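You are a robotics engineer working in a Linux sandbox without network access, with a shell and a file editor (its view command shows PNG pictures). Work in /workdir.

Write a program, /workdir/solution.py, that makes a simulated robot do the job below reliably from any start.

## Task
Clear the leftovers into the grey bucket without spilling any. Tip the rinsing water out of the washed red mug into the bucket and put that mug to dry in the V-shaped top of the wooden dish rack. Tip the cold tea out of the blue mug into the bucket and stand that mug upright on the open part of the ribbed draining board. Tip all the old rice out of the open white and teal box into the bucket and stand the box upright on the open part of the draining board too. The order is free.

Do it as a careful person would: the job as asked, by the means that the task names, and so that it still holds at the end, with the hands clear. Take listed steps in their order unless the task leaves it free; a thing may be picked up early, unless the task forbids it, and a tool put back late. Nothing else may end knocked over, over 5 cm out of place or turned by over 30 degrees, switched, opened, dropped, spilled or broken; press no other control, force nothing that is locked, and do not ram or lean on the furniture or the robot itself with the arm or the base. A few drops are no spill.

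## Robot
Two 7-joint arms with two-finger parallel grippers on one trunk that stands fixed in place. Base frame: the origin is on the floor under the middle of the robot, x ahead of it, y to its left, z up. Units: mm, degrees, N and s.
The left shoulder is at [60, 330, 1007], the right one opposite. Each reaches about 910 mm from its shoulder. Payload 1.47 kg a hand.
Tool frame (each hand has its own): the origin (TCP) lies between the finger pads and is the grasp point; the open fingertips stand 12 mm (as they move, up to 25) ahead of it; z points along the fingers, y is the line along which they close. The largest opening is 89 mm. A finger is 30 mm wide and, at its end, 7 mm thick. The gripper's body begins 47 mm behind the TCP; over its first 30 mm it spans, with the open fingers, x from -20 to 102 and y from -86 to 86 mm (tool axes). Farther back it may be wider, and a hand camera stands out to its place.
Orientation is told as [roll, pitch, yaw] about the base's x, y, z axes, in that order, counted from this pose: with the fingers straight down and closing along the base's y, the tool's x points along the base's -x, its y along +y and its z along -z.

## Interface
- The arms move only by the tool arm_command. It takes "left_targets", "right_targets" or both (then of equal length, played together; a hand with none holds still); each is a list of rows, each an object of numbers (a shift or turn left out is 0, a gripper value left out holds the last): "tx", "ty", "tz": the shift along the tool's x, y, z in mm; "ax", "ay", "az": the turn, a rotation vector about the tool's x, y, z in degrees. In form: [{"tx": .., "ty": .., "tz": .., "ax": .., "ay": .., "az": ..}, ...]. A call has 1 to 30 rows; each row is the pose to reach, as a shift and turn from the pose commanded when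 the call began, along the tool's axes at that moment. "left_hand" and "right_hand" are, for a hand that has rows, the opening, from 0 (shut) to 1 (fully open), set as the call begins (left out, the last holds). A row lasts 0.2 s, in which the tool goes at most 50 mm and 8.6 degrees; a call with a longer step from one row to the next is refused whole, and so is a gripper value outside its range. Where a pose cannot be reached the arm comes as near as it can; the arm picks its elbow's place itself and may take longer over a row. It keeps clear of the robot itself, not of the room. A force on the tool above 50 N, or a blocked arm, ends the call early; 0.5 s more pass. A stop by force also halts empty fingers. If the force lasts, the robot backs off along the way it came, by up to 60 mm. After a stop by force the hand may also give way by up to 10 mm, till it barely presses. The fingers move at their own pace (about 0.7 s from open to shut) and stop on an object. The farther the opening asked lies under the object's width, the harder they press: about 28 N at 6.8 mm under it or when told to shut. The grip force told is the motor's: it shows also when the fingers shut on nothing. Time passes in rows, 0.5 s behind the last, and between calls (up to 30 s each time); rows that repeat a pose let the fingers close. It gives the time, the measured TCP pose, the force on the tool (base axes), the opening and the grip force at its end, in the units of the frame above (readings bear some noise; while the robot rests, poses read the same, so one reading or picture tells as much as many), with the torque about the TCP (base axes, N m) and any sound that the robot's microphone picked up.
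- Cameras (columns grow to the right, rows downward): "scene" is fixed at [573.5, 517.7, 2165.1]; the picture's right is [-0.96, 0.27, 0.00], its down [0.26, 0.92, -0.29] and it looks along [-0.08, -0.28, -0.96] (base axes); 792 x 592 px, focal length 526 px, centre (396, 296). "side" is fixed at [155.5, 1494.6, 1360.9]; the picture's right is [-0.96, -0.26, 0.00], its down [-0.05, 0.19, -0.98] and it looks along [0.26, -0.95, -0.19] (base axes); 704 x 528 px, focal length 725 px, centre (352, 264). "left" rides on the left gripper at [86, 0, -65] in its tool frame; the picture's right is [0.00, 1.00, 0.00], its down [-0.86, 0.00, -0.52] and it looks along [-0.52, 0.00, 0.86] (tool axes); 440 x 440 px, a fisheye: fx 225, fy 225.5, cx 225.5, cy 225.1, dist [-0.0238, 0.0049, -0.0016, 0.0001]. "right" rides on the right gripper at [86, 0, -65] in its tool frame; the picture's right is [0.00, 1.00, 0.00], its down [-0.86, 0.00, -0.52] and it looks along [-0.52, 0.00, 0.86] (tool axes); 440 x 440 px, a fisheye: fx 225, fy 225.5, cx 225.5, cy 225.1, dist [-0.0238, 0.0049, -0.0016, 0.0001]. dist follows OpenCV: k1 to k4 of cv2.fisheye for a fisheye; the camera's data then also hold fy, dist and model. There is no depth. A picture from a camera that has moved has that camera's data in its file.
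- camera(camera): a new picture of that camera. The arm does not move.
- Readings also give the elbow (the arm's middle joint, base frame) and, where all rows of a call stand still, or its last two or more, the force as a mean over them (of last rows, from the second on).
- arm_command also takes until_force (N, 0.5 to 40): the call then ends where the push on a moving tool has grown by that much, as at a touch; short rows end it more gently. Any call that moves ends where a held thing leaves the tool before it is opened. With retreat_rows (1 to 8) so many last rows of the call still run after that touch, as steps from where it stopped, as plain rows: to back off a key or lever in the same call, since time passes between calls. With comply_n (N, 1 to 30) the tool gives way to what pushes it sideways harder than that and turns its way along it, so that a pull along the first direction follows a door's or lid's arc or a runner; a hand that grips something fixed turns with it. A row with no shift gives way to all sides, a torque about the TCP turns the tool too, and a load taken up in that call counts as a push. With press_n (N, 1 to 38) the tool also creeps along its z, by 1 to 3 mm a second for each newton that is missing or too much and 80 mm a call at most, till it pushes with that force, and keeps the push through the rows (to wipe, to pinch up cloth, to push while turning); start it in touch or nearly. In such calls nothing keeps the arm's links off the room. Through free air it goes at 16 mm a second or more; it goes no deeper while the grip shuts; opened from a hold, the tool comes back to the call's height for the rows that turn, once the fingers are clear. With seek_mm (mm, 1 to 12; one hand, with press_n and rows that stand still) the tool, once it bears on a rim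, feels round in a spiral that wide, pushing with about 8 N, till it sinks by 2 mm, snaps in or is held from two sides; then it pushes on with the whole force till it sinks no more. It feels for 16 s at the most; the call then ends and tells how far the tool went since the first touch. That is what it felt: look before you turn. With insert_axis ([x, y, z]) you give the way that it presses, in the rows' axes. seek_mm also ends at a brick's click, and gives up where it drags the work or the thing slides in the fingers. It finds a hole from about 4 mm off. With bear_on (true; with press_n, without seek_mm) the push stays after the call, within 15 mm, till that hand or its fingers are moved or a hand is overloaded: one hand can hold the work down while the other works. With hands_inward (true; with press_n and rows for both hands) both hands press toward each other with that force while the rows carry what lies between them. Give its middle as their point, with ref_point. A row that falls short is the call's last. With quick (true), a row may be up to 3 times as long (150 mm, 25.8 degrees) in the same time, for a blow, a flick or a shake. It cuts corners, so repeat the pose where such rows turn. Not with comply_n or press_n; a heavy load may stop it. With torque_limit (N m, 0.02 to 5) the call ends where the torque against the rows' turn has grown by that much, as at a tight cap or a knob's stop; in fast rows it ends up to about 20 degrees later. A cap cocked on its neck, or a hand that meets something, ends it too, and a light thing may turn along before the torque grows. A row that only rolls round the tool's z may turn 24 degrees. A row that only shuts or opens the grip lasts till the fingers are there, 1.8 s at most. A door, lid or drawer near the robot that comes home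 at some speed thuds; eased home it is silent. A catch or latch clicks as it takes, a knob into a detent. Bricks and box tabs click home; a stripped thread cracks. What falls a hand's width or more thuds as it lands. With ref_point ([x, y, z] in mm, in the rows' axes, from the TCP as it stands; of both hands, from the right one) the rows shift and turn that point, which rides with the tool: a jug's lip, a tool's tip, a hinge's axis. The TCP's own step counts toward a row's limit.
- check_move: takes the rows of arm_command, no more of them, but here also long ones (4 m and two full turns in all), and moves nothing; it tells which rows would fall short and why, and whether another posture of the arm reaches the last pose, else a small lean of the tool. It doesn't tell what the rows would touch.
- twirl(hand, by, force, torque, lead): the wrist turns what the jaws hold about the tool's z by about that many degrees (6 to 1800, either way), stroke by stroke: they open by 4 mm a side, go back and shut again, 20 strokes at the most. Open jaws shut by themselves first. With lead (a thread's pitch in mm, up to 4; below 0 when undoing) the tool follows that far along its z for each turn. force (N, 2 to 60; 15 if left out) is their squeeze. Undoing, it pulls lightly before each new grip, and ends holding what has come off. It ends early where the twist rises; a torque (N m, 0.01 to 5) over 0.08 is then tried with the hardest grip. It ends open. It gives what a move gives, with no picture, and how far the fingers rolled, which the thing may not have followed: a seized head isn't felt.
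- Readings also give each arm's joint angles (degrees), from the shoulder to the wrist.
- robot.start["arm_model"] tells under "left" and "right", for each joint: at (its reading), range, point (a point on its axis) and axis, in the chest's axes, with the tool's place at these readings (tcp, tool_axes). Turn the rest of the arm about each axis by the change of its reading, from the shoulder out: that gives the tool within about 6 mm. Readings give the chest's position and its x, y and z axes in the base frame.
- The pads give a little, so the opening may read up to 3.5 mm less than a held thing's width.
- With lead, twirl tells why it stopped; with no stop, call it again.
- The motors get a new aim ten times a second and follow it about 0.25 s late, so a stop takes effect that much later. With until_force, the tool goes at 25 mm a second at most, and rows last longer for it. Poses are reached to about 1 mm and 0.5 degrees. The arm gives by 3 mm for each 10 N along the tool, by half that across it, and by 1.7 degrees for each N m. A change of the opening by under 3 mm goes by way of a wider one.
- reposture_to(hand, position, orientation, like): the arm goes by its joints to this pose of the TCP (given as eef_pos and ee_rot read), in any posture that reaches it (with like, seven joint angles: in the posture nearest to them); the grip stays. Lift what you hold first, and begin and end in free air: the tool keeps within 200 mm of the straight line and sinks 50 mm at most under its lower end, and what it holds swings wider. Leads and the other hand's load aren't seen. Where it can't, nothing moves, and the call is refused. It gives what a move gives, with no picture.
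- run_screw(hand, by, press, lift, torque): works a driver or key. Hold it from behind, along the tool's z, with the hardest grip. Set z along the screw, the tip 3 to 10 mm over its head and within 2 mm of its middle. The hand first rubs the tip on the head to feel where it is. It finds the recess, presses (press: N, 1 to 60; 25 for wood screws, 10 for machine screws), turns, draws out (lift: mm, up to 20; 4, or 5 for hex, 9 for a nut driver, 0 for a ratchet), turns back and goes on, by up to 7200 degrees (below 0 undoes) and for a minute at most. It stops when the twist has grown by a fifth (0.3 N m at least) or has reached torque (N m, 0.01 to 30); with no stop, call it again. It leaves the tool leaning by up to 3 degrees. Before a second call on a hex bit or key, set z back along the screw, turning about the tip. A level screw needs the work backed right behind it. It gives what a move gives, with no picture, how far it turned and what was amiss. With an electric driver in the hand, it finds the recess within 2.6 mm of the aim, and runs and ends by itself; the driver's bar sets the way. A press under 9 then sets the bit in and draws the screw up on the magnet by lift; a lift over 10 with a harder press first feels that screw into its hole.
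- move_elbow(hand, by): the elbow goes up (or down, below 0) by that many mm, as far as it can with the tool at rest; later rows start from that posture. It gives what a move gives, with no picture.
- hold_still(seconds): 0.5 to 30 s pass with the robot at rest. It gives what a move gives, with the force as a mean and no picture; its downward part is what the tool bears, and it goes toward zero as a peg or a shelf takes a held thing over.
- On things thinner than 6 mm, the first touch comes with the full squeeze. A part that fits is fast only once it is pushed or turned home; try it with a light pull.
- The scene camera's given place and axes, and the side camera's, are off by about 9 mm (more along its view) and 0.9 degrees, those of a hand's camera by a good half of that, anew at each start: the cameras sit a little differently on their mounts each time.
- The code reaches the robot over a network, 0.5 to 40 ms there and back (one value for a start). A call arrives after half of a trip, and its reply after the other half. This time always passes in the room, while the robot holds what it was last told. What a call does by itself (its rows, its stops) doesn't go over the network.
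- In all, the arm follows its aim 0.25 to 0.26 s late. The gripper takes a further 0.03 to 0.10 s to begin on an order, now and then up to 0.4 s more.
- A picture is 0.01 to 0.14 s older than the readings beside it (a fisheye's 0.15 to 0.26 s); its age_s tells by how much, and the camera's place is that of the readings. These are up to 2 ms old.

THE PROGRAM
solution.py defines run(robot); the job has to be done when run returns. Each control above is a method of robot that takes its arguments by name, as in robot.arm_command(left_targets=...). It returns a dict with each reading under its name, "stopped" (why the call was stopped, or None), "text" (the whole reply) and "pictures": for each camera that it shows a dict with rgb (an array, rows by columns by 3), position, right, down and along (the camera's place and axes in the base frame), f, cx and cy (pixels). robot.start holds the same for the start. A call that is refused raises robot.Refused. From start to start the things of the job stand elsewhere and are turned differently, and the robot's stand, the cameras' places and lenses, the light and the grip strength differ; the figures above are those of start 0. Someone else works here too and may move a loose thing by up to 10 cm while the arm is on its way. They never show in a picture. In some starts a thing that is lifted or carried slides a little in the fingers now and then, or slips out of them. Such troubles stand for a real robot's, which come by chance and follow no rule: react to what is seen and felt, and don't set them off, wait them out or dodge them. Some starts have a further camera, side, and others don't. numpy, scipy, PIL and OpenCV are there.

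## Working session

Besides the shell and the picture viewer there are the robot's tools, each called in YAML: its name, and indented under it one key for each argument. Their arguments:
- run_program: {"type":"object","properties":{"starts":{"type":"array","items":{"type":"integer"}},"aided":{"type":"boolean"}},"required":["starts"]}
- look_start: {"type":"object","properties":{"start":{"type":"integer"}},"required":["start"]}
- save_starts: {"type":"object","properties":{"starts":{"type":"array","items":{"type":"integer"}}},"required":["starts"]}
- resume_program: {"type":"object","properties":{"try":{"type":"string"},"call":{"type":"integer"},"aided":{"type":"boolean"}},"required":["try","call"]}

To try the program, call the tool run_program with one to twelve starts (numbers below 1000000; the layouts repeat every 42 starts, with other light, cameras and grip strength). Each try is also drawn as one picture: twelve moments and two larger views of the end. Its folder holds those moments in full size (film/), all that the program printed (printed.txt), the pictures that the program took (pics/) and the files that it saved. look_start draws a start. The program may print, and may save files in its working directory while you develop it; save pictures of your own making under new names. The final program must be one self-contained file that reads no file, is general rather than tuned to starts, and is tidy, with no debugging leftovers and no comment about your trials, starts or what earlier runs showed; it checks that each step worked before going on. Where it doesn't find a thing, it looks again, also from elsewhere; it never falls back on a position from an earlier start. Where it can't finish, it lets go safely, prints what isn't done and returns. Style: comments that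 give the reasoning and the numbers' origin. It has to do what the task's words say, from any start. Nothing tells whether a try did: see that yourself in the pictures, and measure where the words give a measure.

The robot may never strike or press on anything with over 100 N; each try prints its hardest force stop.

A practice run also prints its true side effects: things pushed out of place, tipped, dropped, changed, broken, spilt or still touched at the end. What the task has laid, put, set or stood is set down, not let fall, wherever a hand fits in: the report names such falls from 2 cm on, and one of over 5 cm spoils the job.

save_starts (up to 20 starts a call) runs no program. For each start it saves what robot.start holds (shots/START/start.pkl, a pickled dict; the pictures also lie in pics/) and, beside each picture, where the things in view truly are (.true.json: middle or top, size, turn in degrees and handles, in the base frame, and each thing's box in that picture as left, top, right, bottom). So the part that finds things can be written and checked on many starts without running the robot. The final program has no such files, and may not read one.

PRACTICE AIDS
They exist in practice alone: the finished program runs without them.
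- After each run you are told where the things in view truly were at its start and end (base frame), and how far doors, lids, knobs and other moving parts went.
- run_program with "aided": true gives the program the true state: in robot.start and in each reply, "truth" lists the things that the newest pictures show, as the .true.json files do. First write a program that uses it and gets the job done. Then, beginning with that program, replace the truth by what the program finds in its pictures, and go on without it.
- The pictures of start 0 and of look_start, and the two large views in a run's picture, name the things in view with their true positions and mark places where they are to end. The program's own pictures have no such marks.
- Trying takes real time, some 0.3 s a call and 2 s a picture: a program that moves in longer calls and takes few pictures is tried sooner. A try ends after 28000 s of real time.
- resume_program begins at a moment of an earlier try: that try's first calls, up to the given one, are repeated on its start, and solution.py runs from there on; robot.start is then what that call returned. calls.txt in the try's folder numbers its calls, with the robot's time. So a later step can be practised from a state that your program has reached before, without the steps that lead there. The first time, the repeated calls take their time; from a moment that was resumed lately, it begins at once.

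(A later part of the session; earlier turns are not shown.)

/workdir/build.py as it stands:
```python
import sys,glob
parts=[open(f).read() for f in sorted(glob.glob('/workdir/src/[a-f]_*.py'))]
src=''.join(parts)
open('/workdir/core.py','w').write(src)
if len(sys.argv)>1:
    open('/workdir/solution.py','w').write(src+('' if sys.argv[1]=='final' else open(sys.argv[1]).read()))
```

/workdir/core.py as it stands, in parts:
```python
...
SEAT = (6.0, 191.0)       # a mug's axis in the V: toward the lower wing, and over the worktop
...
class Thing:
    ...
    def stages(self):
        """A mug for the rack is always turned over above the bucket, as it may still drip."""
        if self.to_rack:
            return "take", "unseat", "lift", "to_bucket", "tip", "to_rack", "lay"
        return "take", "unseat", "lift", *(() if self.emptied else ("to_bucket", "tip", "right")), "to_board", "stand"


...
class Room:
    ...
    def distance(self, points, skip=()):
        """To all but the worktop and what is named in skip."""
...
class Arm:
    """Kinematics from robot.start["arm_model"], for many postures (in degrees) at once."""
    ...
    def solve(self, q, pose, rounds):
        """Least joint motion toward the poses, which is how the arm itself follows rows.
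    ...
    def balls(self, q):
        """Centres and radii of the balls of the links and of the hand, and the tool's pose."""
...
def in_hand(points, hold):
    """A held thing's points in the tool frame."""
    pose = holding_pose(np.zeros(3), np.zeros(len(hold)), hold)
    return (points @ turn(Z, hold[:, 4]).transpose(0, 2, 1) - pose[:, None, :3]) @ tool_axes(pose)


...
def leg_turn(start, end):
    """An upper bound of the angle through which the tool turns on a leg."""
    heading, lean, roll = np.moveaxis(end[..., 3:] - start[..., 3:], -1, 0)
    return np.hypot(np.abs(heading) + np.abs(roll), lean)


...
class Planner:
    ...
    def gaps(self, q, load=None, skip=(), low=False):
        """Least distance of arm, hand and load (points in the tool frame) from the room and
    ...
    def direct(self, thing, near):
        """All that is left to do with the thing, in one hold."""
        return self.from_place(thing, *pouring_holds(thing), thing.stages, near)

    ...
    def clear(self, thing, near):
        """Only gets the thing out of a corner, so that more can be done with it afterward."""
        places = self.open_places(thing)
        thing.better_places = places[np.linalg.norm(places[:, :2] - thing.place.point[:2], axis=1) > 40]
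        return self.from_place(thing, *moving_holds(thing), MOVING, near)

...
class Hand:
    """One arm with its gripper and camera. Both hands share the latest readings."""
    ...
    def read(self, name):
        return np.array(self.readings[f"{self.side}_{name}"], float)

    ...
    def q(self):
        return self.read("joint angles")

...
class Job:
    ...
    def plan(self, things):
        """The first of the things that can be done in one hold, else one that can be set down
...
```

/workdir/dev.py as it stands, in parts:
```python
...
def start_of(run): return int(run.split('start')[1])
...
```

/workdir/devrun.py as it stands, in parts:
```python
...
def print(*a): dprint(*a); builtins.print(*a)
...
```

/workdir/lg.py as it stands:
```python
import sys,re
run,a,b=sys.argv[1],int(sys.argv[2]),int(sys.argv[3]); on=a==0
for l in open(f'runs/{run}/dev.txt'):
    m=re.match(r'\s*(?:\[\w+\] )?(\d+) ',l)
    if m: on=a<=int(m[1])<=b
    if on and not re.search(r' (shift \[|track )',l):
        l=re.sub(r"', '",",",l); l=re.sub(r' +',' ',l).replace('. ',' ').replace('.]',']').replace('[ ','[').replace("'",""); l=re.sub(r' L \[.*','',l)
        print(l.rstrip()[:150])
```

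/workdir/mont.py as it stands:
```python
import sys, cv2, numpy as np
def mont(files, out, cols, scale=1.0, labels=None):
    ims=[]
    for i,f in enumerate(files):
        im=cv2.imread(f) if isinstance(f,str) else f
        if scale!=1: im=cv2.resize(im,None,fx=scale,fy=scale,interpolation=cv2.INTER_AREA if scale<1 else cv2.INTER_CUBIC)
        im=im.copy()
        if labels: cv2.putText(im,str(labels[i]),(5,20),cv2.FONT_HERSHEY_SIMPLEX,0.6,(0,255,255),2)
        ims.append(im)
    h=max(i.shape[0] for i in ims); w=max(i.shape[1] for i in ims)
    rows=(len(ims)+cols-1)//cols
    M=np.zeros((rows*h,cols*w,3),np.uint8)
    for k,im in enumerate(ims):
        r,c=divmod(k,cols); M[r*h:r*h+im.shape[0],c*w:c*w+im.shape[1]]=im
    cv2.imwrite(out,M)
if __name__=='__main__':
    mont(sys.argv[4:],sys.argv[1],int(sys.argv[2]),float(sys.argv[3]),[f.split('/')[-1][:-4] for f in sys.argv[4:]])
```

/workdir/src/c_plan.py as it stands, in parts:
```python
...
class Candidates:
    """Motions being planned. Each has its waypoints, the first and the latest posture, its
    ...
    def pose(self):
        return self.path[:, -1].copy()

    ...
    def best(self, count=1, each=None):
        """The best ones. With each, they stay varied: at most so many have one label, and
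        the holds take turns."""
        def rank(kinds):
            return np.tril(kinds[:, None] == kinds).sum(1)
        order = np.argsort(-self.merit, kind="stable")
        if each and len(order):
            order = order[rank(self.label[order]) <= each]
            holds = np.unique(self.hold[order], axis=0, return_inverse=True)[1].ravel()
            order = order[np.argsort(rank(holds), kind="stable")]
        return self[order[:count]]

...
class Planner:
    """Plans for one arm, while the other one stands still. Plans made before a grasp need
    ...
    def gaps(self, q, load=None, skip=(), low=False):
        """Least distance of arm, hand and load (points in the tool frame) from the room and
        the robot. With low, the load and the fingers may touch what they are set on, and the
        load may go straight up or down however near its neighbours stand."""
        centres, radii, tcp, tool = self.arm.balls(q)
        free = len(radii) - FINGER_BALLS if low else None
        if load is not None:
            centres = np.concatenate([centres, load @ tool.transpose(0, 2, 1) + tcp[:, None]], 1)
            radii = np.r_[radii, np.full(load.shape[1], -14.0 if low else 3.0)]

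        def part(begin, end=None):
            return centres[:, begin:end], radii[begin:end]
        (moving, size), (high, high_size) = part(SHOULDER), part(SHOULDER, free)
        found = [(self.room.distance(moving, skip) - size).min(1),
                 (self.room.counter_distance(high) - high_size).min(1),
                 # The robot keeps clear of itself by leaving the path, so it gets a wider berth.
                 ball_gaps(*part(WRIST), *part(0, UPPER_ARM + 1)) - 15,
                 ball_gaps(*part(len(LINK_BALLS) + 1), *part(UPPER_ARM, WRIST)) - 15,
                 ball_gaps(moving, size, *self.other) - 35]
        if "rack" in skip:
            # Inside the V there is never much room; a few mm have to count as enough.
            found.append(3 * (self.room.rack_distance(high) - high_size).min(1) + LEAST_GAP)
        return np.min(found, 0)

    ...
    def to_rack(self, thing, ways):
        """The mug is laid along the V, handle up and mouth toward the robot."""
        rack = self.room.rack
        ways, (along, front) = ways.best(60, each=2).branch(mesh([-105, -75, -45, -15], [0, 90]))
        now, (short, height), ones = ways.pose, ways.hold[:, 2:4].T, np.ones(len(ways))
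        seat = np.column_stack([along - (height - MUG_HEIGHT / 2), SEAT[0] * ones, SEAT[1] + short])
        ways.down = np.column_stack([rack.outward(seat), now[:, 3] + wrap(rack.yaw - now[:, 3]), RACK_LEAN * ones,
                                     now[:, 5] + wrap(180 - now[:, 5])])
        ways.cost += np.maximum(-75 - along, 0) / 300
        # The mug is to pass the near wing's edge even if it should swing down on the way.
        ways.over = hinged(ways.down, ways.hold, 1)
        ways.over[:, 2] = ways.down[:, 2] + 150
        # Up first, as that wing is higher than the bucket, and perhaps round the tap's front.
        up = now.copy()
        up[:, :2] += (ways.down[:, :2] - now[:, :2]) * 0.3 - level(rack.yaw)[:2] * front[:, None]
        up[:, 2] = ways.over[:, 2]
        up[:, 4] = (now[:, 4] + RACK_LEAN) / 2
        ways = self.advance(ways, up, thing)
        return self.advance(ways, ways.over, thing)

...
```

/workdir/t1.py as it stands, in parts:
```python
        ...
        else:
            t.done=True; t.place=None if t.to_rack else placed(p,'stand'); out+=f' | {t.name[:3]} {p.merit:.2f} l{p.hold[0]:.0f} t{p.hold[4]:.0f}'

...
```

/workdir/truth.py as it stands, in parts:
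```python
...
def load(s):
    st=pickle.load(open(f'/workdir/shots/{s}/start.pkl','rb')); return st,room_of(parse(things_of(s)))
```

run_program:
  starts: [14,7,11]
  aided: true

```text
start 14: the program ran to its end; ended at 507 s after 234 calls; force stops 0; side effects: none; picture: runs/016_start14/film.png
truly, at the start (base frame, mm): mug middle [505.0, -132.0, 952.0], turned -11.0 degrees; bucket middle [595.0, 143.0, 869.0], turned -82.0 degrees; dish rack top [621.0, -461.0, 1056.0], turned -90.0 degrees; mug middle [306.0, 489.0, 951.0], turned -107.0 degrees; fragrant rice box middle [441.0, 508.0, 989.0], turned -91.0 degrees; bucket handle middle [464.0, 125.0, 975.0], turned to 93.0 degrees (shut 93.0, open -93.0); tap spout middle [714.0, -10.0, 1160.0], turned to -0.0 degrees (shut 0.0, open 40.0)
truly, at the end (base frame, mm): mug middle [545.0, -456.0, 1111.0], turned 64.0 degrees; bucket middle [595.0, 143.0, 869.0], turned -82.0 degrees; dish rack top [621.0, -461.0, 1056.0], turned -90.0 degrees; mug middle [602.0, -177.0, 952.0], turned 152.0 degrees; draining board top [545.0, -165.0, 905.0], turned -90.0 degrees; fragrant rice box middle [483.0, -147.0, 989.0], turned 105.0 degrees; dish rack wing middle [626.0, -451.0, 1040.0], turned to -0.0 degrees (shut 72.0, open 0.0); dish rack middle [621.0, -469.0, 1049.0], turned -90.0 degrees
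truly, parts that move: bucket handle turns from 93 (shut) to -93 (open) degrees: 93 at the start, 93 to 93 on the way, 93 at the end; tap spout turns from 0 (shut) to 40 (open) degrees: -0 at the start, -0 to -0 on the way, -0 at the end; soap dispenser pump slides from 0 (shut) to 13 (open) mm: -0 at the start, -0 to -0 on the way, -0 at the end; cup shelf turns from 85 (shut) to 0 (open) degrees: -0 at the start, -0 to -0 on the way, -0 at the end; dish rack wing turns from 72 (shut) to 0 (open) degrees: -0 at the start, -0 to -0 on the way, -0 at the end; tap lever turns from 0 (shut) to 30 (open) degrees: 0 at the start, 0 to 0 on the way, 0 at the end; tap heat collar turns from 0 (shut) to 70 (open) degrees: 0 at the start, 0 to 0 on the way, 0 at the end; pepper mill head turns from 0 (shut) to 360 (open) degrees: -0 at the start, -0 to -0 on the way, -0 at the end
The red mug has moved in the fingers.
The rice box has moved in the fingers.
The rice box has moved in the fingers.
The red mug is emptied and in its place.
The blue mug is emptied and in its place.
The rice box is emptied and in its place.

start 7: the program ran to its end; ended at 477 s after 214 calls; force stops 0; side effects: none; picture: runs/016_start7/film.png
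truly, at the start (base frame, mm): mug middle [638.0, -160.0, 952.0], turned -64.0 degrees; bucket middle [568.0, 127.0, 869.0], turned -89.0 degrees; dish rack top [630.0, -407.0, 1056.0], turned -91.0 degrees; mug middle [325.0, 555.0, 951.0], turned 45.0 degrees; draining board top [545.0, -165.0, 905.0], turned -90.0 degrees; fragrant rice box middle [551.0, 496.0, 989.0], turned -53.0 degrees; dish rack middle [630.0, -415.0, 1049.0], turned -91.0 degrees; dish rack wing middle [635.0, -397.0, 1040.0], turned to -0.0 degrees (shut 72.0, open 0.0); bucket handle middle [435.0, 124.0, 975.0], turned to 93.0 degrees (shut 93.0, open -93.0)
truly, at the end (base frame, mm): mug middle [556.0, -401.0, 1111.0], turned -84.0 degrees; bucket middle [568.0, 127.0, 869.0], turned -89.0 degrees; dish rack top [630.0, -407.0, 1056.0], turned -91.0 degrees; mug middle [597.0, -122.0, 952.0], turned 146.0 degrees; draining board top [545.0, -165.0, 905.0], turned -90.0 degrees; fragrant rice box middle [499.0, -131.0, 989.0], turned -45.0 degrees; dish rack middle [630.0, -415.0, 1049.0], turned -91.0 degrees; dish rack wing middle [635.0, -397.0, 1040.0], turned to -0.0 degrees (shut 72.0, open 0.0)
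truly, parts that move: dish rack wing turns from 72 (shut) to 0 (open) degrees: -0 at the start, -0 to -0 on the way, -0 at the end; bucket handle turns from 93 (shut) to -93 (open) degrees: 93 at the start, 93 to 93 on the way, 93 at the end; soap dispenser pump slides from 0 (shut) to 13 (open) mm: -0 at the start, -0 to -0 on the way, -0 at the end; cup shelf turns from 85 (shut) to 0 (open) degrees: -0 at the start, -0 to -0 on the way, -0 at the end; tap spout turns from 0 (shut) to 40 (open) degrees: -0 at the start, -0 to -0 on the way, -0 at the end; tap lever turns from 0 (shut) to 30 (open) degrees: 0 at the start, 0 to 0 on the way, 0 at the end; tap heat collar turns from 0 (shut) to 70 (open) degrees: 0 at the start, 0 to 0 on the way, 0 at the end; pepper mill head turns from 0 (shut) to 360 (open) degrees: -0 at the start, -0 to -0 on the way, -0 at the end
The rice box has moved in the fingers.
The red mug is emptied and in its place.
The blue mug is emptied and in its place.
The rice box is emptied and in its place.

start 11: the program ran to its end; ended at 506 s after 233 calls; force stops 0; side effects: none; picture: runs/016_start11/film.png
truly, at the start (base frame, mm): mug middle [449.0, -229.0, 953.0], turned -18.0 degrees; bucket middle [520.0, 145.0, 869.0], turned -3.0 degrees; dish rack top [571.0, -461.0, 1056.0], turned -90.0 degrees; mug middle [414.0, 491.0, 951.0], turned -106.0 degrees; draining board top [495.0, -165.0, 905.0], turned -90.0 degrees; fragrant rice box middle [274.0, 609.0, 989.0], turned 18.0 degrees; bucket handle middle [513.0, 12.0, 975.0], turned to 93.0 degrees (shut 93.0, open -93.0); tap spout middle [664.0, -10.0, 1160.0], turned to -0.0 degrees (shut 0.0, open 40.0); tap lever middle [681.0, 9.0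, 1010.0], turned to 0.0 degrees (shut 0.0, open 30.0)
truly, at the end (base frame, mm): mug middle [498.0, -455.0, 1111.0], turned -20.0 degrees; bucket middle [520.0, 145.0, 869.0], turned -3.0 degrees; dish rack top [570.0, -461.0, 1056.0], turned -90.0 degrees; mug middle [557.0, -178.0, 952.0], turned 120.0 degrees; draining board top [495.0, -165.0, 905.0], turned -90.0 degrees; fragrant rice box middle [436.0, -161.0, 989.0], turned -60.0 degrees; dish rack wing middle [574.0, -450.0, 1040.0], turned to -0.0 degrees (shut 72.0, open 0.0); dish rack middle [570.0, -469.0, 1049.0], turned -90.0 degrees; cup shelf middle [578.0, -318.0, 965.0], turned to -0.0 degrees (shut 85.0, open 0.0); teaspoon middle [400.0, 685.0, 911.0], turned 5.0 degrees
truly, parts that move: bucket handle turns from 93 (shut) to -93 (open) degrees: 93 at the start, 93 to 93 on the way, 93 at the end; tap spout turns from 0 (shut) to 40 (open) degrees: -0 at the start, -0 to -0 on the way, -0 at the end; tap lever turns from 0 (shut) to 30 (open) degrees: 0 at the start, 0 to 0 on the way, 0 at the end; soap dispenser pump slides from 0 (shut) to 13 (open) mm: -0 at the start, -0 to -0 on the way, -0 at the end; pepper mill head turns from 0 (shut) to 360 (open) degrees: -0 at the start, -0 to -0 on the way, -0 at the end; tap heat collar turns from 0 (shut) to 70 (open) degrees: 0 at the start, 0 to 0 on the way, 0 at the end; cup shelf turns from 85 (shut) to 0 (open) degrees: -0 at the start, -0 to -0 on the way, -0 at the end; dish rack wing turns from 72 (shut) to 0 (open) degrees: -0 at the start, -0 to -0 on the way, -0 at the end
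The red mug has moved in the fingers.
The red mug has moved in the fingers.
The red mug has moved in the fingers.
The red mug has moved in the fingers.
The blue mug has moved in the fingers.
The red mug is emptied and in its place.
The blue mug is emptied and in its place.
The rice box is emptied and in its place.
```

```bash
cd /workdir && python3 held.py 016_start14 016_start7 016_start11; for r in 14 11; do python3 lg.py 016_start$r 40 125 | grep -v "find\|stage" ; done
```

```text
start14 r mug c46 [-18   0  25] w77 f20 |c54 [ 1  0 -4] t1/0 w77
start14 r mug c72 [-28   3  11] w78 f20 |c79 [-1  3 -9] t2/0 w78
start14 l box c187 [-29   0  49] w47 f20 |c207 [ 1  1 -7] t0/0 w47 |c212 [ 0  2 -8] t0/2 w47
start7 l box c175 [-24   0  41] w47 f28 |c182 [ 0  1 -5] t1/0 w46 |c193 [ 6 -2  0] t74/75 w46 |c201 [ 0  0 -4] t1/1 w46
start11 r mug c68 [-28  -1  10] w78 f28 |c87 [ -5   1 -39] t44/90 w77 |c88 [-3  0 -4] t39/90 w77 |c90 [-2  0 -3] t33/90 w77 |c107 [13 -1 32] t77/91 w77 |c120 [0 1 7] t84/90 w77
start11 l mug c142 [-29   0  12] w77 f28 |c165 [ 1  0 -8] t3/0 w78
49 t86 hold [-0.7 -0 -1.4 73.4 184.5] 0.38
51 t89 hold [-0.7 -0 -1.5 73.4 184.5] 0.38
56 t102 hold [-1.8 -0 -1.5 77.1 184.5] 0.40
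58 t110 down [0.6 0.5 4.3] 88.9 77.2
63 t118 plan red mug [46 0 7 76 190] -0.11 [take,unseat,lift,to_bucket,tip,to_rack,lay]
75 t138 hold [44.7 0 6.6 75 185.5] 0.40
78 t143 hold [44.5 0 6.6 75 185.5] 0.42
81 t150 hold [43.5 0 8.1 82.8 185.5] 0.47
The red mug has moved in the fingers.
81 t150 replan (to_bucket,tip,to_rack,lay) None
81 t150 replan (hoist,shift,stand) 1.62
83 t155 hold [43.5 0 8.1 82.8 185.5] 0.46
86 t161 hold [43.2 0 7.3 83.1 185.5] 0.43
88 t171 down [-0.1 -0 1 ] 88.9 77.8
93 t178 plan red mug [46 0 7 76 190] -0.05 [take,unseat,lift,to_bucket,tip,to_rack,lay]
103 t196 hold [45.7 0 5 74.6 190 ] 0.39
106 t202 hold [45.5 0 5.1 74.9 190 ] 0.41
109 t208 hold [46.6 0 6.1 75.6 190 ] 0.43
115 t226 hold [47.3 0 8.5 76.8 190 ] 0.47
120 t241 hold [46.2 0 6.9 76.1 190 ] 0.46
123 t255 down [1.2 -0.4 1.3] 88.9 79.0
125 t256 hold [46 0 7 76.2 190 ] 0.47
54 t99 down [-0.2 0.3 1 ] 88.9 7.7
59 t107 plan red mug [46 0 7 76 180] -0.09 [take,unseat,lift,to_bucket,tip,to_rack,lay]
71 t130 hold [44 0 4.8 74 178.5] 0.42
74 t135 hold [44.2 0 4.8 74 178.5] 0.41
77 t142 hold [46 0 6.4 74.3 178.5] 0.45
83 t159 hold [46.8 0 6.8 75.6 178.5] 0.45
89 t176 hold [-5.8 -0 18.3 82.5 178.5] 0.38
The red mug has moved in the fingers.
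89 t176 replan (to_rack,lay) 0.82
93 t183 hold [-11.3 -0 20.6 83.7 178.5] 0.40
95 t192 down [1.4 0.1 -1.7] 88.9 77.0
97 t193 hold [-13 -0 21.5 83.3 178.5] 0.38
The red mug has moved in the fingers.
98 t198 replan (to_rack,lay) 0.97
102 t202 hold [-11.3 -0 19.1 84.2 178.5] 0.40
104 t211 down [-0.2 0.3 -5 ] 88.9 77.0
106 t212 hold [-11.3 -0 19.1 84.2 178.5] 0.38
107 t221 arc [0.3 0.6 1.2] [3.2 0.1 1.8]
109 t222 hold [32 0 11.2 76.2 178.5] 0.44
The red mug has moved in the fingers.
110 t228 replan (to_rack,lay) 0.43
114 t231 hold [32.2 0 11 76.5 178.5] 0.43
117 t244 down [0.9 0.4 -5.9] 88.9 77.0
119 t245 hold [32.3 0 11.2 76.2 178.5] 0.44
120 t253 arc [1.6 -0.5 2.1] [5.3 -1.8 -0.1]
122 t254 hold [38.3 0 9 75.6 178.5] 0.44
The red mug has moved in the fingers.
 [moved] 124 red [503 -456 1114] -4.0 84 -> [498 -455 1111] -20.0 89
```

View /workdir/runs/016_start11/film.png

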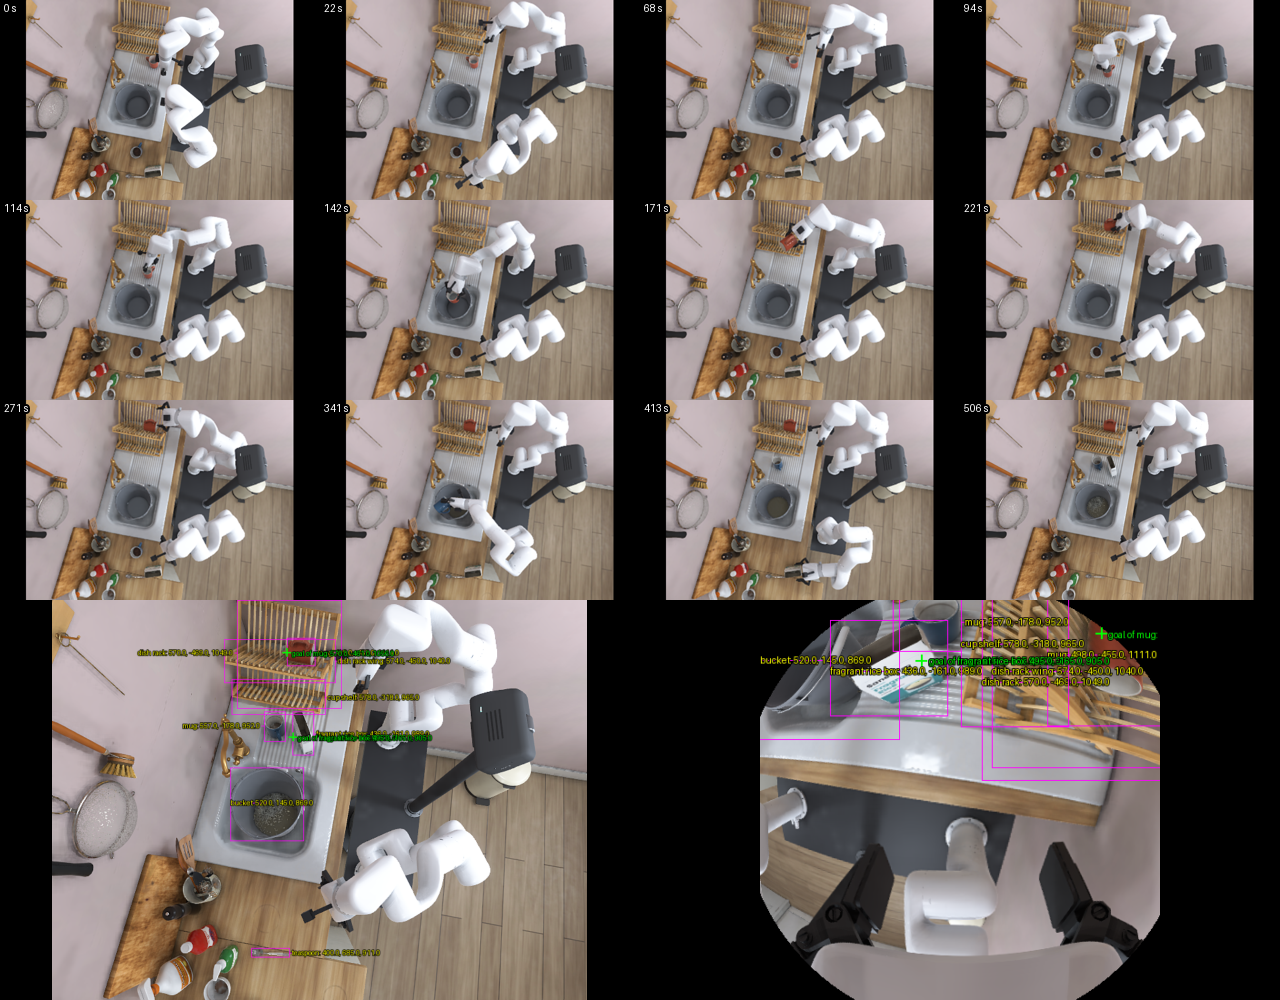

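```bash
cd /workdir && cat > rp.py <<'E'
# replan offline: rp.py RUN CALL THING(0 red,1 box,2 blue) hold stages
from dev import *
import sys,core
def setup(run,call,k,hold):
    log=pickle.load(open(f'runs/{run}/log.pkl','rb')); rd={}
    for t,a,o in log[:call+1]: rd.update(o)
    st,room=load(start_of(run)%42); t=room.things[k]; h=t.hand; o='left' if h=='right' else 'right'
    if k: room.things[0].place=None; room.things[0].done=True
    A=Arm(log[0][2],h); c,r=Arm(log[0][2],o).balls(np.array([rd[o+'_joint angles']]))[:2]
    P=Planner(A,room,(c[0],r),0.0,np.random.default_rng(0))
    class R: start=log[0][2]
    H=Hand(R,h,rd); H.trail=[np.zeros(6)]
    return P,t,Candidates(H.q[None],H.pose[None],np.array([hold],float))
if __name__=='__main__':
    P,t,W=setup(sys.argv[1],int(sys.argv[2]),int(sys.argv[3]),eval(sys.argv[4])); print(W.q,W.pose)
    for stage in sys.argv[5].split(','):
        if len(W): W=getattr(P,stage)(t,W)
        print(stage,len(W),len(W) and W.margin.max().round(2),end=' | ')
    if len(W): b=W.best(); print('\n',b.path[0],b.merit)
E
python3 rp.py 016_start14 81 0 43.5,0,8.1,82.8,185.5 to_bucket,tip,to_rack,lay; sed -i 's/        if each and len(order):/        if each and len(order) > count:/' src/c_plan.py; python3 build.py; echo;  python3 rp.py 016_start14 81 0 43.5,0,8.1,82.8,185.5 to_bucket,tip,to_rack,lay
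```

```text
[[ 42.6  14.5  -6.7  91.7  38.6  38.5 -53.3]] [[ 577.1  123.2 1117.6   66.9   45.9    0.1]]
to_bucket 4 0.8 | tip 2 0.3 | to_rack 0 0 | lay 0 0 | 
[[ 42.6  14.5  -6.7  91.7  38.6  38.5 -53.3]] [[ 577.1  123.2 1117.6   66.9   45.9    0.1]]
to_bucket 4 0.8 | tip 2 0.3 | to_rack 0 0 | lay 0 0 | 
```

```bash
cd /workdir && cat > why.py <<'E'
from rp import *
import collections
def verbose(P):
    old=Planner.rate; C=collections.Counter()
    def rate(self,ways,pose,rounds,load=None,skip=(),low=False):
        ok=old(self,ways,pose,rounds,load,skip,low); q=ways.q
        _,miss,fr=self.arm.solve(q,pose,0); lim=np.minimum(q-self.arm.low,self.arm.high-q); gap=self.gaps(q,load,skip,low)
        for i in np.flatnonzero(~ok):
            k='J%d'%(lim[i].argmin()+1) if lim[i].min()<3+21*self.least_margin else 'sing' if fr[i]<0.06+0.13*self.least_margin else 'miss' if miss[i]>3 else 'gap'
            if k=='gap':
                c,r,tcp,tl=self.arm.balls(q[i:i+1]); d=self.room.distance(c[0],skip)-r; d[:4]=99
                l=99 if load is None else (self.room.distance(load[i]@tl[0].T+tcp[0],skip)-3).min()
                k=f'room{d.argmin()}' if abs(d.min()-gap[i])<.1 else 'load' if abs(l-gap[i])<.1 else 'self/V'
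            C[(ways.path.shape[1]-1,k)]+=1
        return ok
    Planner.rate=rate; return C
if __name__=='__main__':
    P,t,W=setup(sys.argv[1],int(sys.argv[2]),int(sys.argv[3]),eval(sys.argv[4])); C=verbose(P); print(P.arm.low,P.arm.high)
    for stage in sys.argv[5].split(','):
        if len(W): W=getattr(P,stage)(t,W)
        print(stage,len(W),len(W) and W.margin.max().round(2),dict(C)); C.clear()
        if 0<len(W)<4: print(np.c_[W.q,W.pose])
E
python3 why.py 016_start14 81 0 43.5,0,8.1,82.8,185.5 to_bucket,tip,to_rack,lay;  python3 why.py 016_start14 81 0 46,0,7,76,185.5 to_bucket,tip,to_rack,lay
```

```text
[-175. -116. -175.   -3. -175.  -95. -175.] [175. 118. 175. 181. 175. 178. 175.]
to_bucket 4 0.8 {(1, 'room33'): 1}
tip 2 0.3 {(2, 'room33'): 2, (2, 'room35'): 1, (3, 'room35'): 1, (3, 'room31'): 2, (4, 'J7'): 2, (5, 'load'): 4, (5, 'J7'): 2}
[[  14.5   37.1   45.9  102.3   20.9  -42.    90.2  598.   180.8 1104.5   41.5   84.   131.1]
 [  23.4   29.2   35.9   93.7   53.5  -22.8   92.8  610.9  175.9 1109.7   41.5   72.   156.1]]
to_rack 0 0 {(6, 'sing'): 12, (6, 'miss'): 3, (6, 'load'): 1}
lay 0 0 {}
[-175. -116. -175.   -3. -175.  -95. -175.] [175. 118. 175. 181. 175. 178. 175.]
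to_bucket 4 0.91 {(1, 'room33'): 1}
tip 5 0.3 {(2, 'room33'): 2, (2, 'room35'): 1, (3, 'room35'): 1, (4, 'J7'): 2, (5, 'J7'): 2, (5, 'load'): 3}
to_rack 15 0.08 {(6, 'load'): 9, (6, 'sing'): 12, (6, 'room40'): 1, (6, 'miss'): 3}
lay 15 0.08 {}
```

```bash
cd /workdir && cat > prof.py <<'E'
from why import *
def profile(P,t,plan):
    q=plan.posture[None]; load=in_hand(t.points,plan.hold[None])
    for stage,path in plan.stages.items():
        out=f'{stage:9s}'
        for a,b in zip(path[:-1],path[1:]):
            if np.allclose(a,b): continue
            n=int(np.ceil(max(np.linalg.norm(b[:3]-a[:3])/35,leg_turn(a,b)/14))); M=[]
            for s in range(1,n+1):
                q,miss,fr=P.arm.solve(q,(a+(b-a)*s/n)[None],2); lim=np.minimum(q-P.arm.low,P.arm.high-q)[0]
                sk=(t.name,'rack') if stage=='lay' else (t.name,); low=stage in('unseat','lift','lay','stand','hoist'); L=None if stage=='take' or (stage in('lay','stand') and b is not None and np.allclose(b,path[-1])) else load
                gap=P.gaps(q,L,sk,low)[0]; c,r,tcp,tl=P.arm.balls(q); d=P.room.distance(c[0],sk)-r; d[:4]=99
                l=(P.room.distance(load[0]@tl[0].T+tcp[0],sk)-3).min()
                k=f'room{d.argmin()}' if abs(d.min()-gap)<.1 else 'load' if abs(l-gap)<.1 else 'self/V'
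                M+=[((gap-4)/36,k),((lim.min()-3)/21,'J%d'%(lim.argmin()+1)),((fr[0]-.06)/.13,'sing')]
            m=min(M); out+=f' {m[0]:.2f}{m[1]}'
        print(out,path[-1].round(),q[0].round())
if __name__=='__main__':
    PARK={"left":np.array([[-35,-55,0,119,0,101,0.]]),"right":np.array([[10,-55,0,119,0,101,0.]])}
    np.set_printoptions(precision=0)
    for a in sys.argv[1:]:
        s,k=map(int,a.split(':')); st,room=load(s); t=room.things[k]; h=t.hand; o='left' if h=='right' else 'right'
        if k: room.things[0].place=None; room.things[0].done=True
        c,r=Arm(st,o).balls(PARK[o])[:2]; P=Planner(Arm(st,h),room,(c[0],r),0.12,np.random.default_rng(0))
        p=P.direct(t,PARK[h][0]); print(a,p and (p.hold,round(p.merit,2)))
        if p: profile(P,t,p)
E
python3 prof.py 25:0 19:0 21:0 24:2 25:1 | sed 's/\. */ /g; s/  */ /g; s/\([01]\) \([0-9][0-9][a-zJ]\)/\1.\2/g'
```

```text
25:0 (array([ 46 , 0 , 7 , 76 , 180 ]), np float64(-0 06))
take 0.37room34 [ 491 -157 979 -44 46 0 ] [ 46 -5 -6 129 -54 64 114 ]
unseat 0.86room36 [ 491 -157 1029 -44 46 0 ] [ 47 -8 -5 125 -51 69 108 ]
lift 1.84room42 [ 491 -157 1118 -44 46 0 ] [ 48 -11 -4 115 -48 79 98 ]
to_bucket 0.92load [ 525 95 1118 -9 46 0 ] [ 53 13 2 90 -47 63 81 ]
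tip 0.78load 0.72load 0.86room34 0.73load [ 573 55 1102 -9 84 -129 ] [ 55 12 -1 109 -99 64 -6 ]
to_rack 0.48load 0.67room15 [ 465 -452 1252 -9 44 -180 ] [ 54 -58 -35 119 -52 72 -150 ]
lay 0.22self/V 0.46room15 [ 399 -442 1170 -9 44 -180 ] [ 43 -74 -30 140 -54 70 -148 ]
19:0 (array([ 46 , 0 , 7 , 76 , 180 ]), np float64(-0 07))
take 0.89sing [624 -80 980 -3 46 0 ] [ 83 16 -61 121 -38 13 66 ]
unseat 0.97sing [ 624 -80 1030 -3 46 0 ] [ 86 10 -62 118 -39 21 63 ]
lift 0.99sing [ 624 -80 1118 -3 46 0 ] [ 89 2 -61 108 -38 36 56 ]
to_bucket 0.92load [ 576 184 1118 19 46 0 ] [ 80 28 -41 82 -6 35 34 ]
tip 0.78load 0.71load 0.86room33 0.79room33 [ 616 231 1102 19 84 129 ] [ 96 69 -75 85 40 -6 155 ]
to_rack 1.06J7 0.76J7 [ 598 -403 1252 -2 44 180 ] [ 125 20 -144 105 28 50 156 ]
lay 0.22self/V 0.97J3 [ 532 -401 1170 -2 44 180 ] [ 133 34 -152 129 39 43 145 ]
21:0 (array([ 46 , 0 , 7 , 76 , 180 ]), np float64(-0 06))
take 0.63room23 [624 -44 979 47 46 0 ] [ -4 13 33 118 48 11 -66 ]
unseat 0.85room21 [ 624 -44 1029 47 46 0 ] [ -3 8 30 116 41 18 -57 ]
lift 0.74room21 [ 624 -44 1118 47 46 0 ] [ -3 3 27 108 32 30 -45 ]
to_bucket 0.40room33 [ 550 169 1118 97 46 0 ] [ 11 31 36 71 24 59 -67 ]
tip 0.78load 0.72load 0.86room33 0.79room33 [ 512 218 1102 97 84 129 ] [ 3 32 44 92 82 46 11 ]
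to_rack 1.56room31 1.37load [ 513 -404 1252 18 44 180 ] [-50 -29 20 111 44 68 125 ]
lay 0.22self/V 1.41room23 [ 450 -425 1170 18 44 180 ] [-49 -40 13 132 48 66 113 ]
24:2 (array([ 46 , 0 , 4 , 76 , 180 ]), np float64(0 42))
take 1.11room33 [246 492 980 126 46 0 ] [-31 -36 24 152 -28 82 121 ]
unseat 1.36J4 [ 246 492 1030 126 46 0 ] [-31 -39 23 146 -28 89 116 ]
lift 1.70J4 [ 246 492 1118 126 46 0 ] [-33 -40 21 133 -30 99 107 ]
to_bucket 0.92load [ 480 132 1118 27 46 0 ] [ -2 -25 37 126 -31 55 75 ]
tip 0.78load 0.71load 0.86room33 0.79room33 [ 514 183 1102 27 84 129 ] [ -5 -24 42 142 -89 54 -3 ]
right 0.79room33 0.78load 0.71load 0.73load [ 493 139 1113 27 46 0 ] [ -3 -23 36 125 -33 53 76 ]
to_board 0.78load [ 556 -179 1113 -30 46 0 ] [ 9 24 48 88 -52 39 49 ]
stand 0.81room39 1.24room39 [ 496 -145 1046 -30 46 0 ] [ 5 12 47 111 -55 25 61 ]
25:1 (array([ 70 , 0 , 30 , 122 , 180 ]), np float64(-0 17))
take 0.75room30 [ 558 443 1026 84 70 0 ] [ 37 10 -26 116 -67 80 124 ]
unseat 1.14room35 [ 558 443 1076 84 70 0 ] [ 38 7 -26 113 -67 84 119 ]
lift 1.14room35 [ 558 443 1164 84 70 0 ] [ 39 3 -26 105 -68 91 108 ]
to_bucket 0.92load [ 502 92 1164 -1 70 0 ] [ 59 -28 -17 135 -88 43 95 ]
tip 0.68load 0.69load 0.76room33 0.76load [ 554 125 1126 -1 84 156 ] [ 41 -19 -10 138 -125 38 -25 ]
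right 0.76load 0.76room33 0.69load 0.62load [ 517 92 1159 -1 70 0 ] [ 59 -25 -19 134 -90 41 97 ]
to_board 0.65load [ 564 -191 1159 -15 70 0 ] [ 65 18 -15 89 -74 32 90 ]
stand 1.02room41 1.28room41 [ 478 -168 1058 -15 70 0 ] [ 75 11 -17 111 -93 39 116 ]
```

```bash
cd /workdir && python3 - <<'E'
def sub(p,*pairs):
    s=open(p).read()
    for a,b in pairs:
        assert s.count(a)==1,(p,a,s.count(a))
        s=s.replace(a,b)
    open(p,'w').write(s)
sub('src/c_plan.py',('''            # Inside the V there is never much room; a few mm have to count as enough.
            found.append(3 * (self''','''            # Inside the V there is never much room; 3 mm have to count as ample.
            found.append(12 * (self'''),
('''SEAT[0] * ones, SEAT[1] + short])''','''SEAT[0] * ones, SEAT[1] + np.maximum(short, 7)])'''))
sub('t1.py',("out+=f' | {t.name[:3]} {p.merit:.2f} l{p.hold[0]:.0f} t{p.hold[4]:.0f}'","out+=f' | {t.name[:3]} {p.merit:.2f} l{p.hold[0]:.0f}>{p.stages[\"tip\"][-1,4]:.0f}'"))
E
python3 build.py devrun.py && bash both.sh t1.py | cut -c1-140 | sed 's/K\[[^]]*\] //; s/ r0//g'
```

```text
Still running in the background as job /tmp/bash_jobs.1000/952af52cb257 (pid 6118).
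```

```bash
cat /tmp/bash_jobs.1000/952af52cb257/stdout | paste - - | cut -c1-200
```

```text
 0 | red 0.22 l46>84 | blu 0.43 l46>84 | ric -0.01 l62>84 23s	 1 | red 0.36 l46>84 | blu -0.20 l46>84 | ric -0.09 l62>84 16s
 2 | re-red -0.26 l0 | red 0.25 l46>84 | blu 0.04 l46>84 | ric -0.53 l70>84 36s	 3 | re-red 0.21 l0 | red 0.42 l46>84 | blu 0.28 l46>84 | ric -0.01 l62>84 43s
 4 | re-red -0.40 l0 | red 0.40 l46>84 | blu 0.39 l46>84 | ric -0.05 l70>84 45s	 5 | re-red -0.84 l20 | red 0.42 l46>84 | blu 0.30 l46>84 | ric 0.02 l78>84 44s
 6 | re-red 0.09 l0 | red 0.41 l46>84 | blu 0.34 l46>84 | ric -0.02 l78>84 44s	 7 | re-red -0.71 l0 | red 0.19 l46>84 | blu 0.06 l46>84 | ric -0.37 l70>84 38s
 8 | red 0.23 l46>84 | blu 0.36 l46>84 | ric -0.31 l62>84 17s	 9 | red 0.16 l46>84 | ric -0.26 l62>84 | blu 0.43 l46>84 20s
10 | re-red -0.46 l0 | red 0.41 l46>84 | blu 0.42 l46>84 | ric -0.06 l62>84 39s	11 | re-red -0.98 l0 r-90 | red 0.40 l46>84 | blu 0.43 l46>84 | ric -0.03 l62>84 37s
12 | re-red -0.74 l0 | red 0.41 l46>84 | blu -0.01 l46>84 | re-ric 0.11 l10 | ric -0.02 l62>84 72s	13 | re-red 0.13 l0 | red 0.41 l46>84 | blu 0.31 l46>84 | ric -0.01 l62>84 47s
14 | re-red -0.31 l20 | red -0.09 l46>84 | blu -0.04 l46>84 | ric -0.46 l78>84 40s	15 | red 0.33 l46>84 | blu 0.42 l46>84 | re-ric 0.10 l0 | ric 0.09 l70>84 57s
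16 | red 0.25 l46>84 | blu 0.29 l46>84 | ric -0.25 l70>84 22s	17 | re-red 0.11 l20 | red 0.42 l46>84 | blu 0.43 l46>84 | re-ric -0.52 l10 | ric 0.05 l78>84 72s
18 | red 0.29 l46>84 | blu 0.20 l46>84 | ric 0.02 l78>84 21s	19 | red 0.42 l46>84 | blu 0.38 l46>84 | ric 0.05 l78>84 28s
20 | re-red -0.27 l0 | red 0.35 l46>84 | blu 0.42 l46>84 | ric -0.28 l62>84 54s	21 | red 0.18 l46>84 | blu -0.34 l46>84 | ric -0.01 l62>84 16s
22 | re-red 0.27 l0 | red 0.42 l46>84 | blu 0.05 l46>84 | ric -0.45 l62>84 42s	23 | re-red -0.63 l0 | red 0.40 l46>84 | blu 0.42 l46>84 | ric -0.17 l78>84 38s
24 | red 0.21 l46>84 | blu 0.42 l46>84 | ric -0.01 l62>84 22s	25 | red 0.19 l46>84 | blu 0.10 l46>84 | ric -0.40 l70>84 18s
26 | re-red 0.09 l0 | red 0.28 l46>84 | blu 0.17 l46>84 | ric -0.33 l70>84 54s	27 | re-red 0.25 l0 | red 0.42 l46>84 | blu 0.39 l46>84 | ric -0.15 l70>84 41s
28 | red 0.31 l46>84 | ric -0.37 l62>84 | blu 0.10 l46>84 24s	29 | re-red 0.01 l0 | red 0.27 l46>84 | blu -0.22 l46>84 | ric -0.17 l78>84 50s
30 | re-red 0.19 l0 | red 0.42 l46>84 | blu 0.01 l46>84 | ric -0.11 l62>84 35s	31 | red -0.21 l46>84 | blu 0.37 l46>84 | ric -0.04 l62>84 16s
```

run_program:
  starts: [15,16,17,18,19,20,21,22,23,24]
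  aided: true

```text
start 15: the simulator could not run this start; take another

start 16: the program ran to its end; ended at 627 s after 221 calls; force stops 0; side effects: none; picture: runs/017_start16/film.png
truly, at the start (base frame, mm): mug middle [466.0, -144.0, 952.0], turned 109.0 degrees; bucket middle [497.0, 141.0, 869.0], turned -90.0 degrees; dish rack top [571.0, -445.0, 1056.0], turned -100.0 degrees; mug middle [270.0, 582.0, 951.0], turned 77.0 degrees; fragrant rice box middle [409.0, 563.0, 989.0], turned 104.0 degrees; bucket handle middle [364.0, 141.0, 975.0], turned to 93.0 degrees (shut 93.0, open -93.0); tap spout middle [664.0, -10.0, 1160.0], turned to -0.0 degrees (shut 0.0, open 40.0); tap lever middle [681.0, 9.0, 1010.0], turned to 0.0 degrees (shut 0.0, open 30.0)
truly, at the end (base frame, mm): mug middle [555.0, -444.0, 1112.0], turned -98.0 degrees; bucket middle [497.0, 141.0, 869.0], turned -90.0 degrees; dish rack top [571.0, -445.0, 1056.0], turned -100.0 degrees; mug middle [580.0, -161.0, 952.0], turned -33.0 degrees; draining board top [495.0, -165.0, 905.0], turned -90.0 degrees; fragrant rice box middle [451.0, -118.0, 989.0], turned -16.0 degrees; dish rack middle [570.0, -453.0, 1049.0], turned -100.0 degrees; dish rack wing middle [578.0, -436.0, 1040.0], turned to -0.0 degrees (shut 72.0, open 0.0); bucket handle middle [365.0, 141.0, 975.0], turned to 93.0 degrees (shut 93.0, open -93.0); cup shelf middle [604.0, -306.0, 965.0], turned to -0.0 degrees (shut 85.0, open 0.0); teaspoon middle [400.0, 685.0, 911.0], turned 5.0 degrees
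truly, parts that move: bucket handle turns from 93 (shut) to -93 (open) degrees: 93 at the start, 93 to 93 on the way, 93 at the end; tap spout turns from 0 (shut) to 40 (open) degrees: -0 at the start, -0 to -0 on the way, -0 at the end; tap lever turns from 0 (shut) to 30 (open) degrees: 0 at the start, 0 to 0 on the way, 0 at the end; soap dispenser pump slides from 0 (shut) to 13 (open) mm: -0 at the start, -0 to -0 on the way, -0 at the end; pepper mill head turns from 0 (shut) to 360 (open) degrees: -0 at the start, -0 to -0 on the way, -0 at the end; tap heat collar turns from 0 (shut) to 70 (open) degrees: 0 at the start, 0 to 0 on the way, 0 at the end; cup shelf turns from 85 (shut) to 0 (open) degrees: -0 at the start, -0 to -0 on the way, -0 at the end; dish rack wing turns from 72 (shut) to 0 (open) degrees: -0 at the start, -0 to -0 on the way, -0 at the end
The rice box has moved in the fingers.
Stopped with the rice box: there is no way on in this hold
The red mug is emptied and in its place.
The blue mug is emptied and in its place.
The rice box is emptied and in its place.

start 17: the simulator could not run this start; take another

start 18: the simulator could not run this start; take another

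start 19: the program did not end by itself; ended at 36 s after 38 calls; force stops 0; side effects: none; picture: runs/017_start19/film.png
truly, at the start (base frame, mm): mug middle [612.0, -79.0, 952.0], turned 177.0 degrees; bucket middle [597.0, 191.0, 869.0], turned -90.0 degrees; dish rack top [671.0, -411.0, 1056.0], turned -90.0 degrees; mug middle [367.0, 590.0, 951.0], turned 54.0 degrees; draining board top [595.0, -115.0, 905.0], turned -90.0 degrees; fragrant rice box middle [523.0, 549.0, 989.0], turned -50.0 degrees; tap spout middle [764.0, 40.0, 1160.0], turned to -0.0 degrees (shut 0.0, open 40.0); bucket handle middle [465.0, 191.0, 975.0], turned to 93.0 degrees (shut 93.0, open -93.0); tap lever middle [781.0, 59.0, 1010.0], turned to 0.0 degrees (shut 0.0, open 30.0); tap heat collar middle [781.0, 28.0, 975.0], turned to 0.0 degrees (shut 0.0, open 70.0); cup shelf middle [679.0, -268.0, 965.0], turned to -0.0 degrees (shut 85.0, open 0.0)
truly, at the end (base frame, mm): mug middle [612.0, -79.0, 952.0], turned 177.0 degrees; bucket middle [597.0, 191.0, 869.0], turned -90.0 degrees; dish rack top [671.0, -411.0, 1056.0], turned -90.0 degrees; mug middle [367.0, 590.0, 951.0], turned 54.0 degrees; draining board top [595.0, -115.0, 905.0], turned -90.0 degrees; fragrant rice box middle [523.0, 549.0, 989.0], turned -50.0 degrees; bucket handle middle [465.0, 191.0, 975.0], turned to 93.0 degrees (shut 93.0, open -93.0)
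truly, parts that move: tap spout turns from 0 (shut) to 40 (open) degrees: -0 at the start, -0 to -0 on the way, -0 at the end; bucket handle turns from 93 (shut) to -93 (open) degrees: 93 at the start, 93 to 93 on the way, 93 at the end; tap lever turns from 0 (shut) to 30 (open) degrees: 0 at the start, 0 to 0 on the way, 0 at the end; tap heat collar turns from 0 (shut) to 70 (open) degrees: 0 at the start, 0 to 0 on the way, 0 at the end; cup shelf turns from 85 (shut) to 0 (open) degrees: -0 at the start, -0 to -0 on the way, -0 at the end; dish rack wing turns from 72 (shut) to 0 (open) degrees: -0 at the start, -0 to -0 on the way, -0 at the end

start 20: the simulator could not run this start; take another

start 21: the simulator could not run this start; take another

start 22: the simulator could not run this start; take another

start 23: the simulator could not run this start; take another

start 24: the simulator could not run this start; take another
```

```bash
cd /workdir; ls runs | grep 017; for r in runs/017*; do echo $r $(ls $r); done; echo; cat runs/017_start19/printed.txt | head; tail -3 runs/017_start19/dev.txt; tail -2 runs/017_start19/calls.txt | cut -c1-200; free -m; df -h /workdir /tmp | cat; du -sh runs v; cat /sys/fs/cgroup/memory.max /sys/fs/cgroup/memory.peak /sys/fs/cgroup/memory.events 2>/dev/null; ps aux --sort=-rss | head -5 | cut -c1-150
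```

```text
017_start15
017_start16
017_start17
017_start18
017_start19
017_start20
017_start21
017_start22
017_start23
017_start24
runs/017_start15 dev.txt pics printed.txt solution.py
runs/017_start16 calls.txt dev.txt film film.png log.pkl pics printed.txt solution.py
runs/017_start17 dev.txt pics printed.txt solution.py
runs/017_start18 dev.txt pics printed.txt solution.py
runs/017_start19 calls.txt dev.txt film film.png pics printed.txt solution.py
runs/017_start20 dev.txt pics printed.txt solution.py
runs/017_start21 dev.txt pics printed.txt solution.py
runs/017_start22 dev.txt pics printed.txt solution.py
runs/017_start23 dev.txt pics printed.txt solution.py
runs/017_start24 dev.txt pics printed.txt solution.py

38 t36 shift [ 2.5 -0.1 14.6] 0.72
38 t36 sink (356.3,456.6,0.0) 0.78
38 t36 bucket (589.8,189.8,0.0) 0.43
37 36.2 s hold_still
38 36.2 s camera
               total        used        free      shared  buff/cache   available
Mem:            3987         344        3679          13         175        3643
Swap:              0           0           0
Filesystem      Size  Used Avail Use% Mounted on
/dev/vda        252G  3.2G   79G   4% /
/dev/vda        252G  3.2G   79G   4% /
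1.2G	runs
380M	v
USER       PID %CPU %MEM    VSZ   RSS TTY      STAT START   TIME COMMAND
root         1  0.4  0.3  68524 13744 ?        S<Ll 16:16   2:00 /process_api --firecracker-init --addr 0.0.0.0:2024 --max-ws-buffer-size 32768 --bloc
agent    24202  0.0  0.1   7112  4200 ?        R    23:07   0:00 ps aux --sort=-rss
agent    24176  0.0  0.0   6056  3380 ?        S    23:07   0:00 bash /dev/fd/3
```

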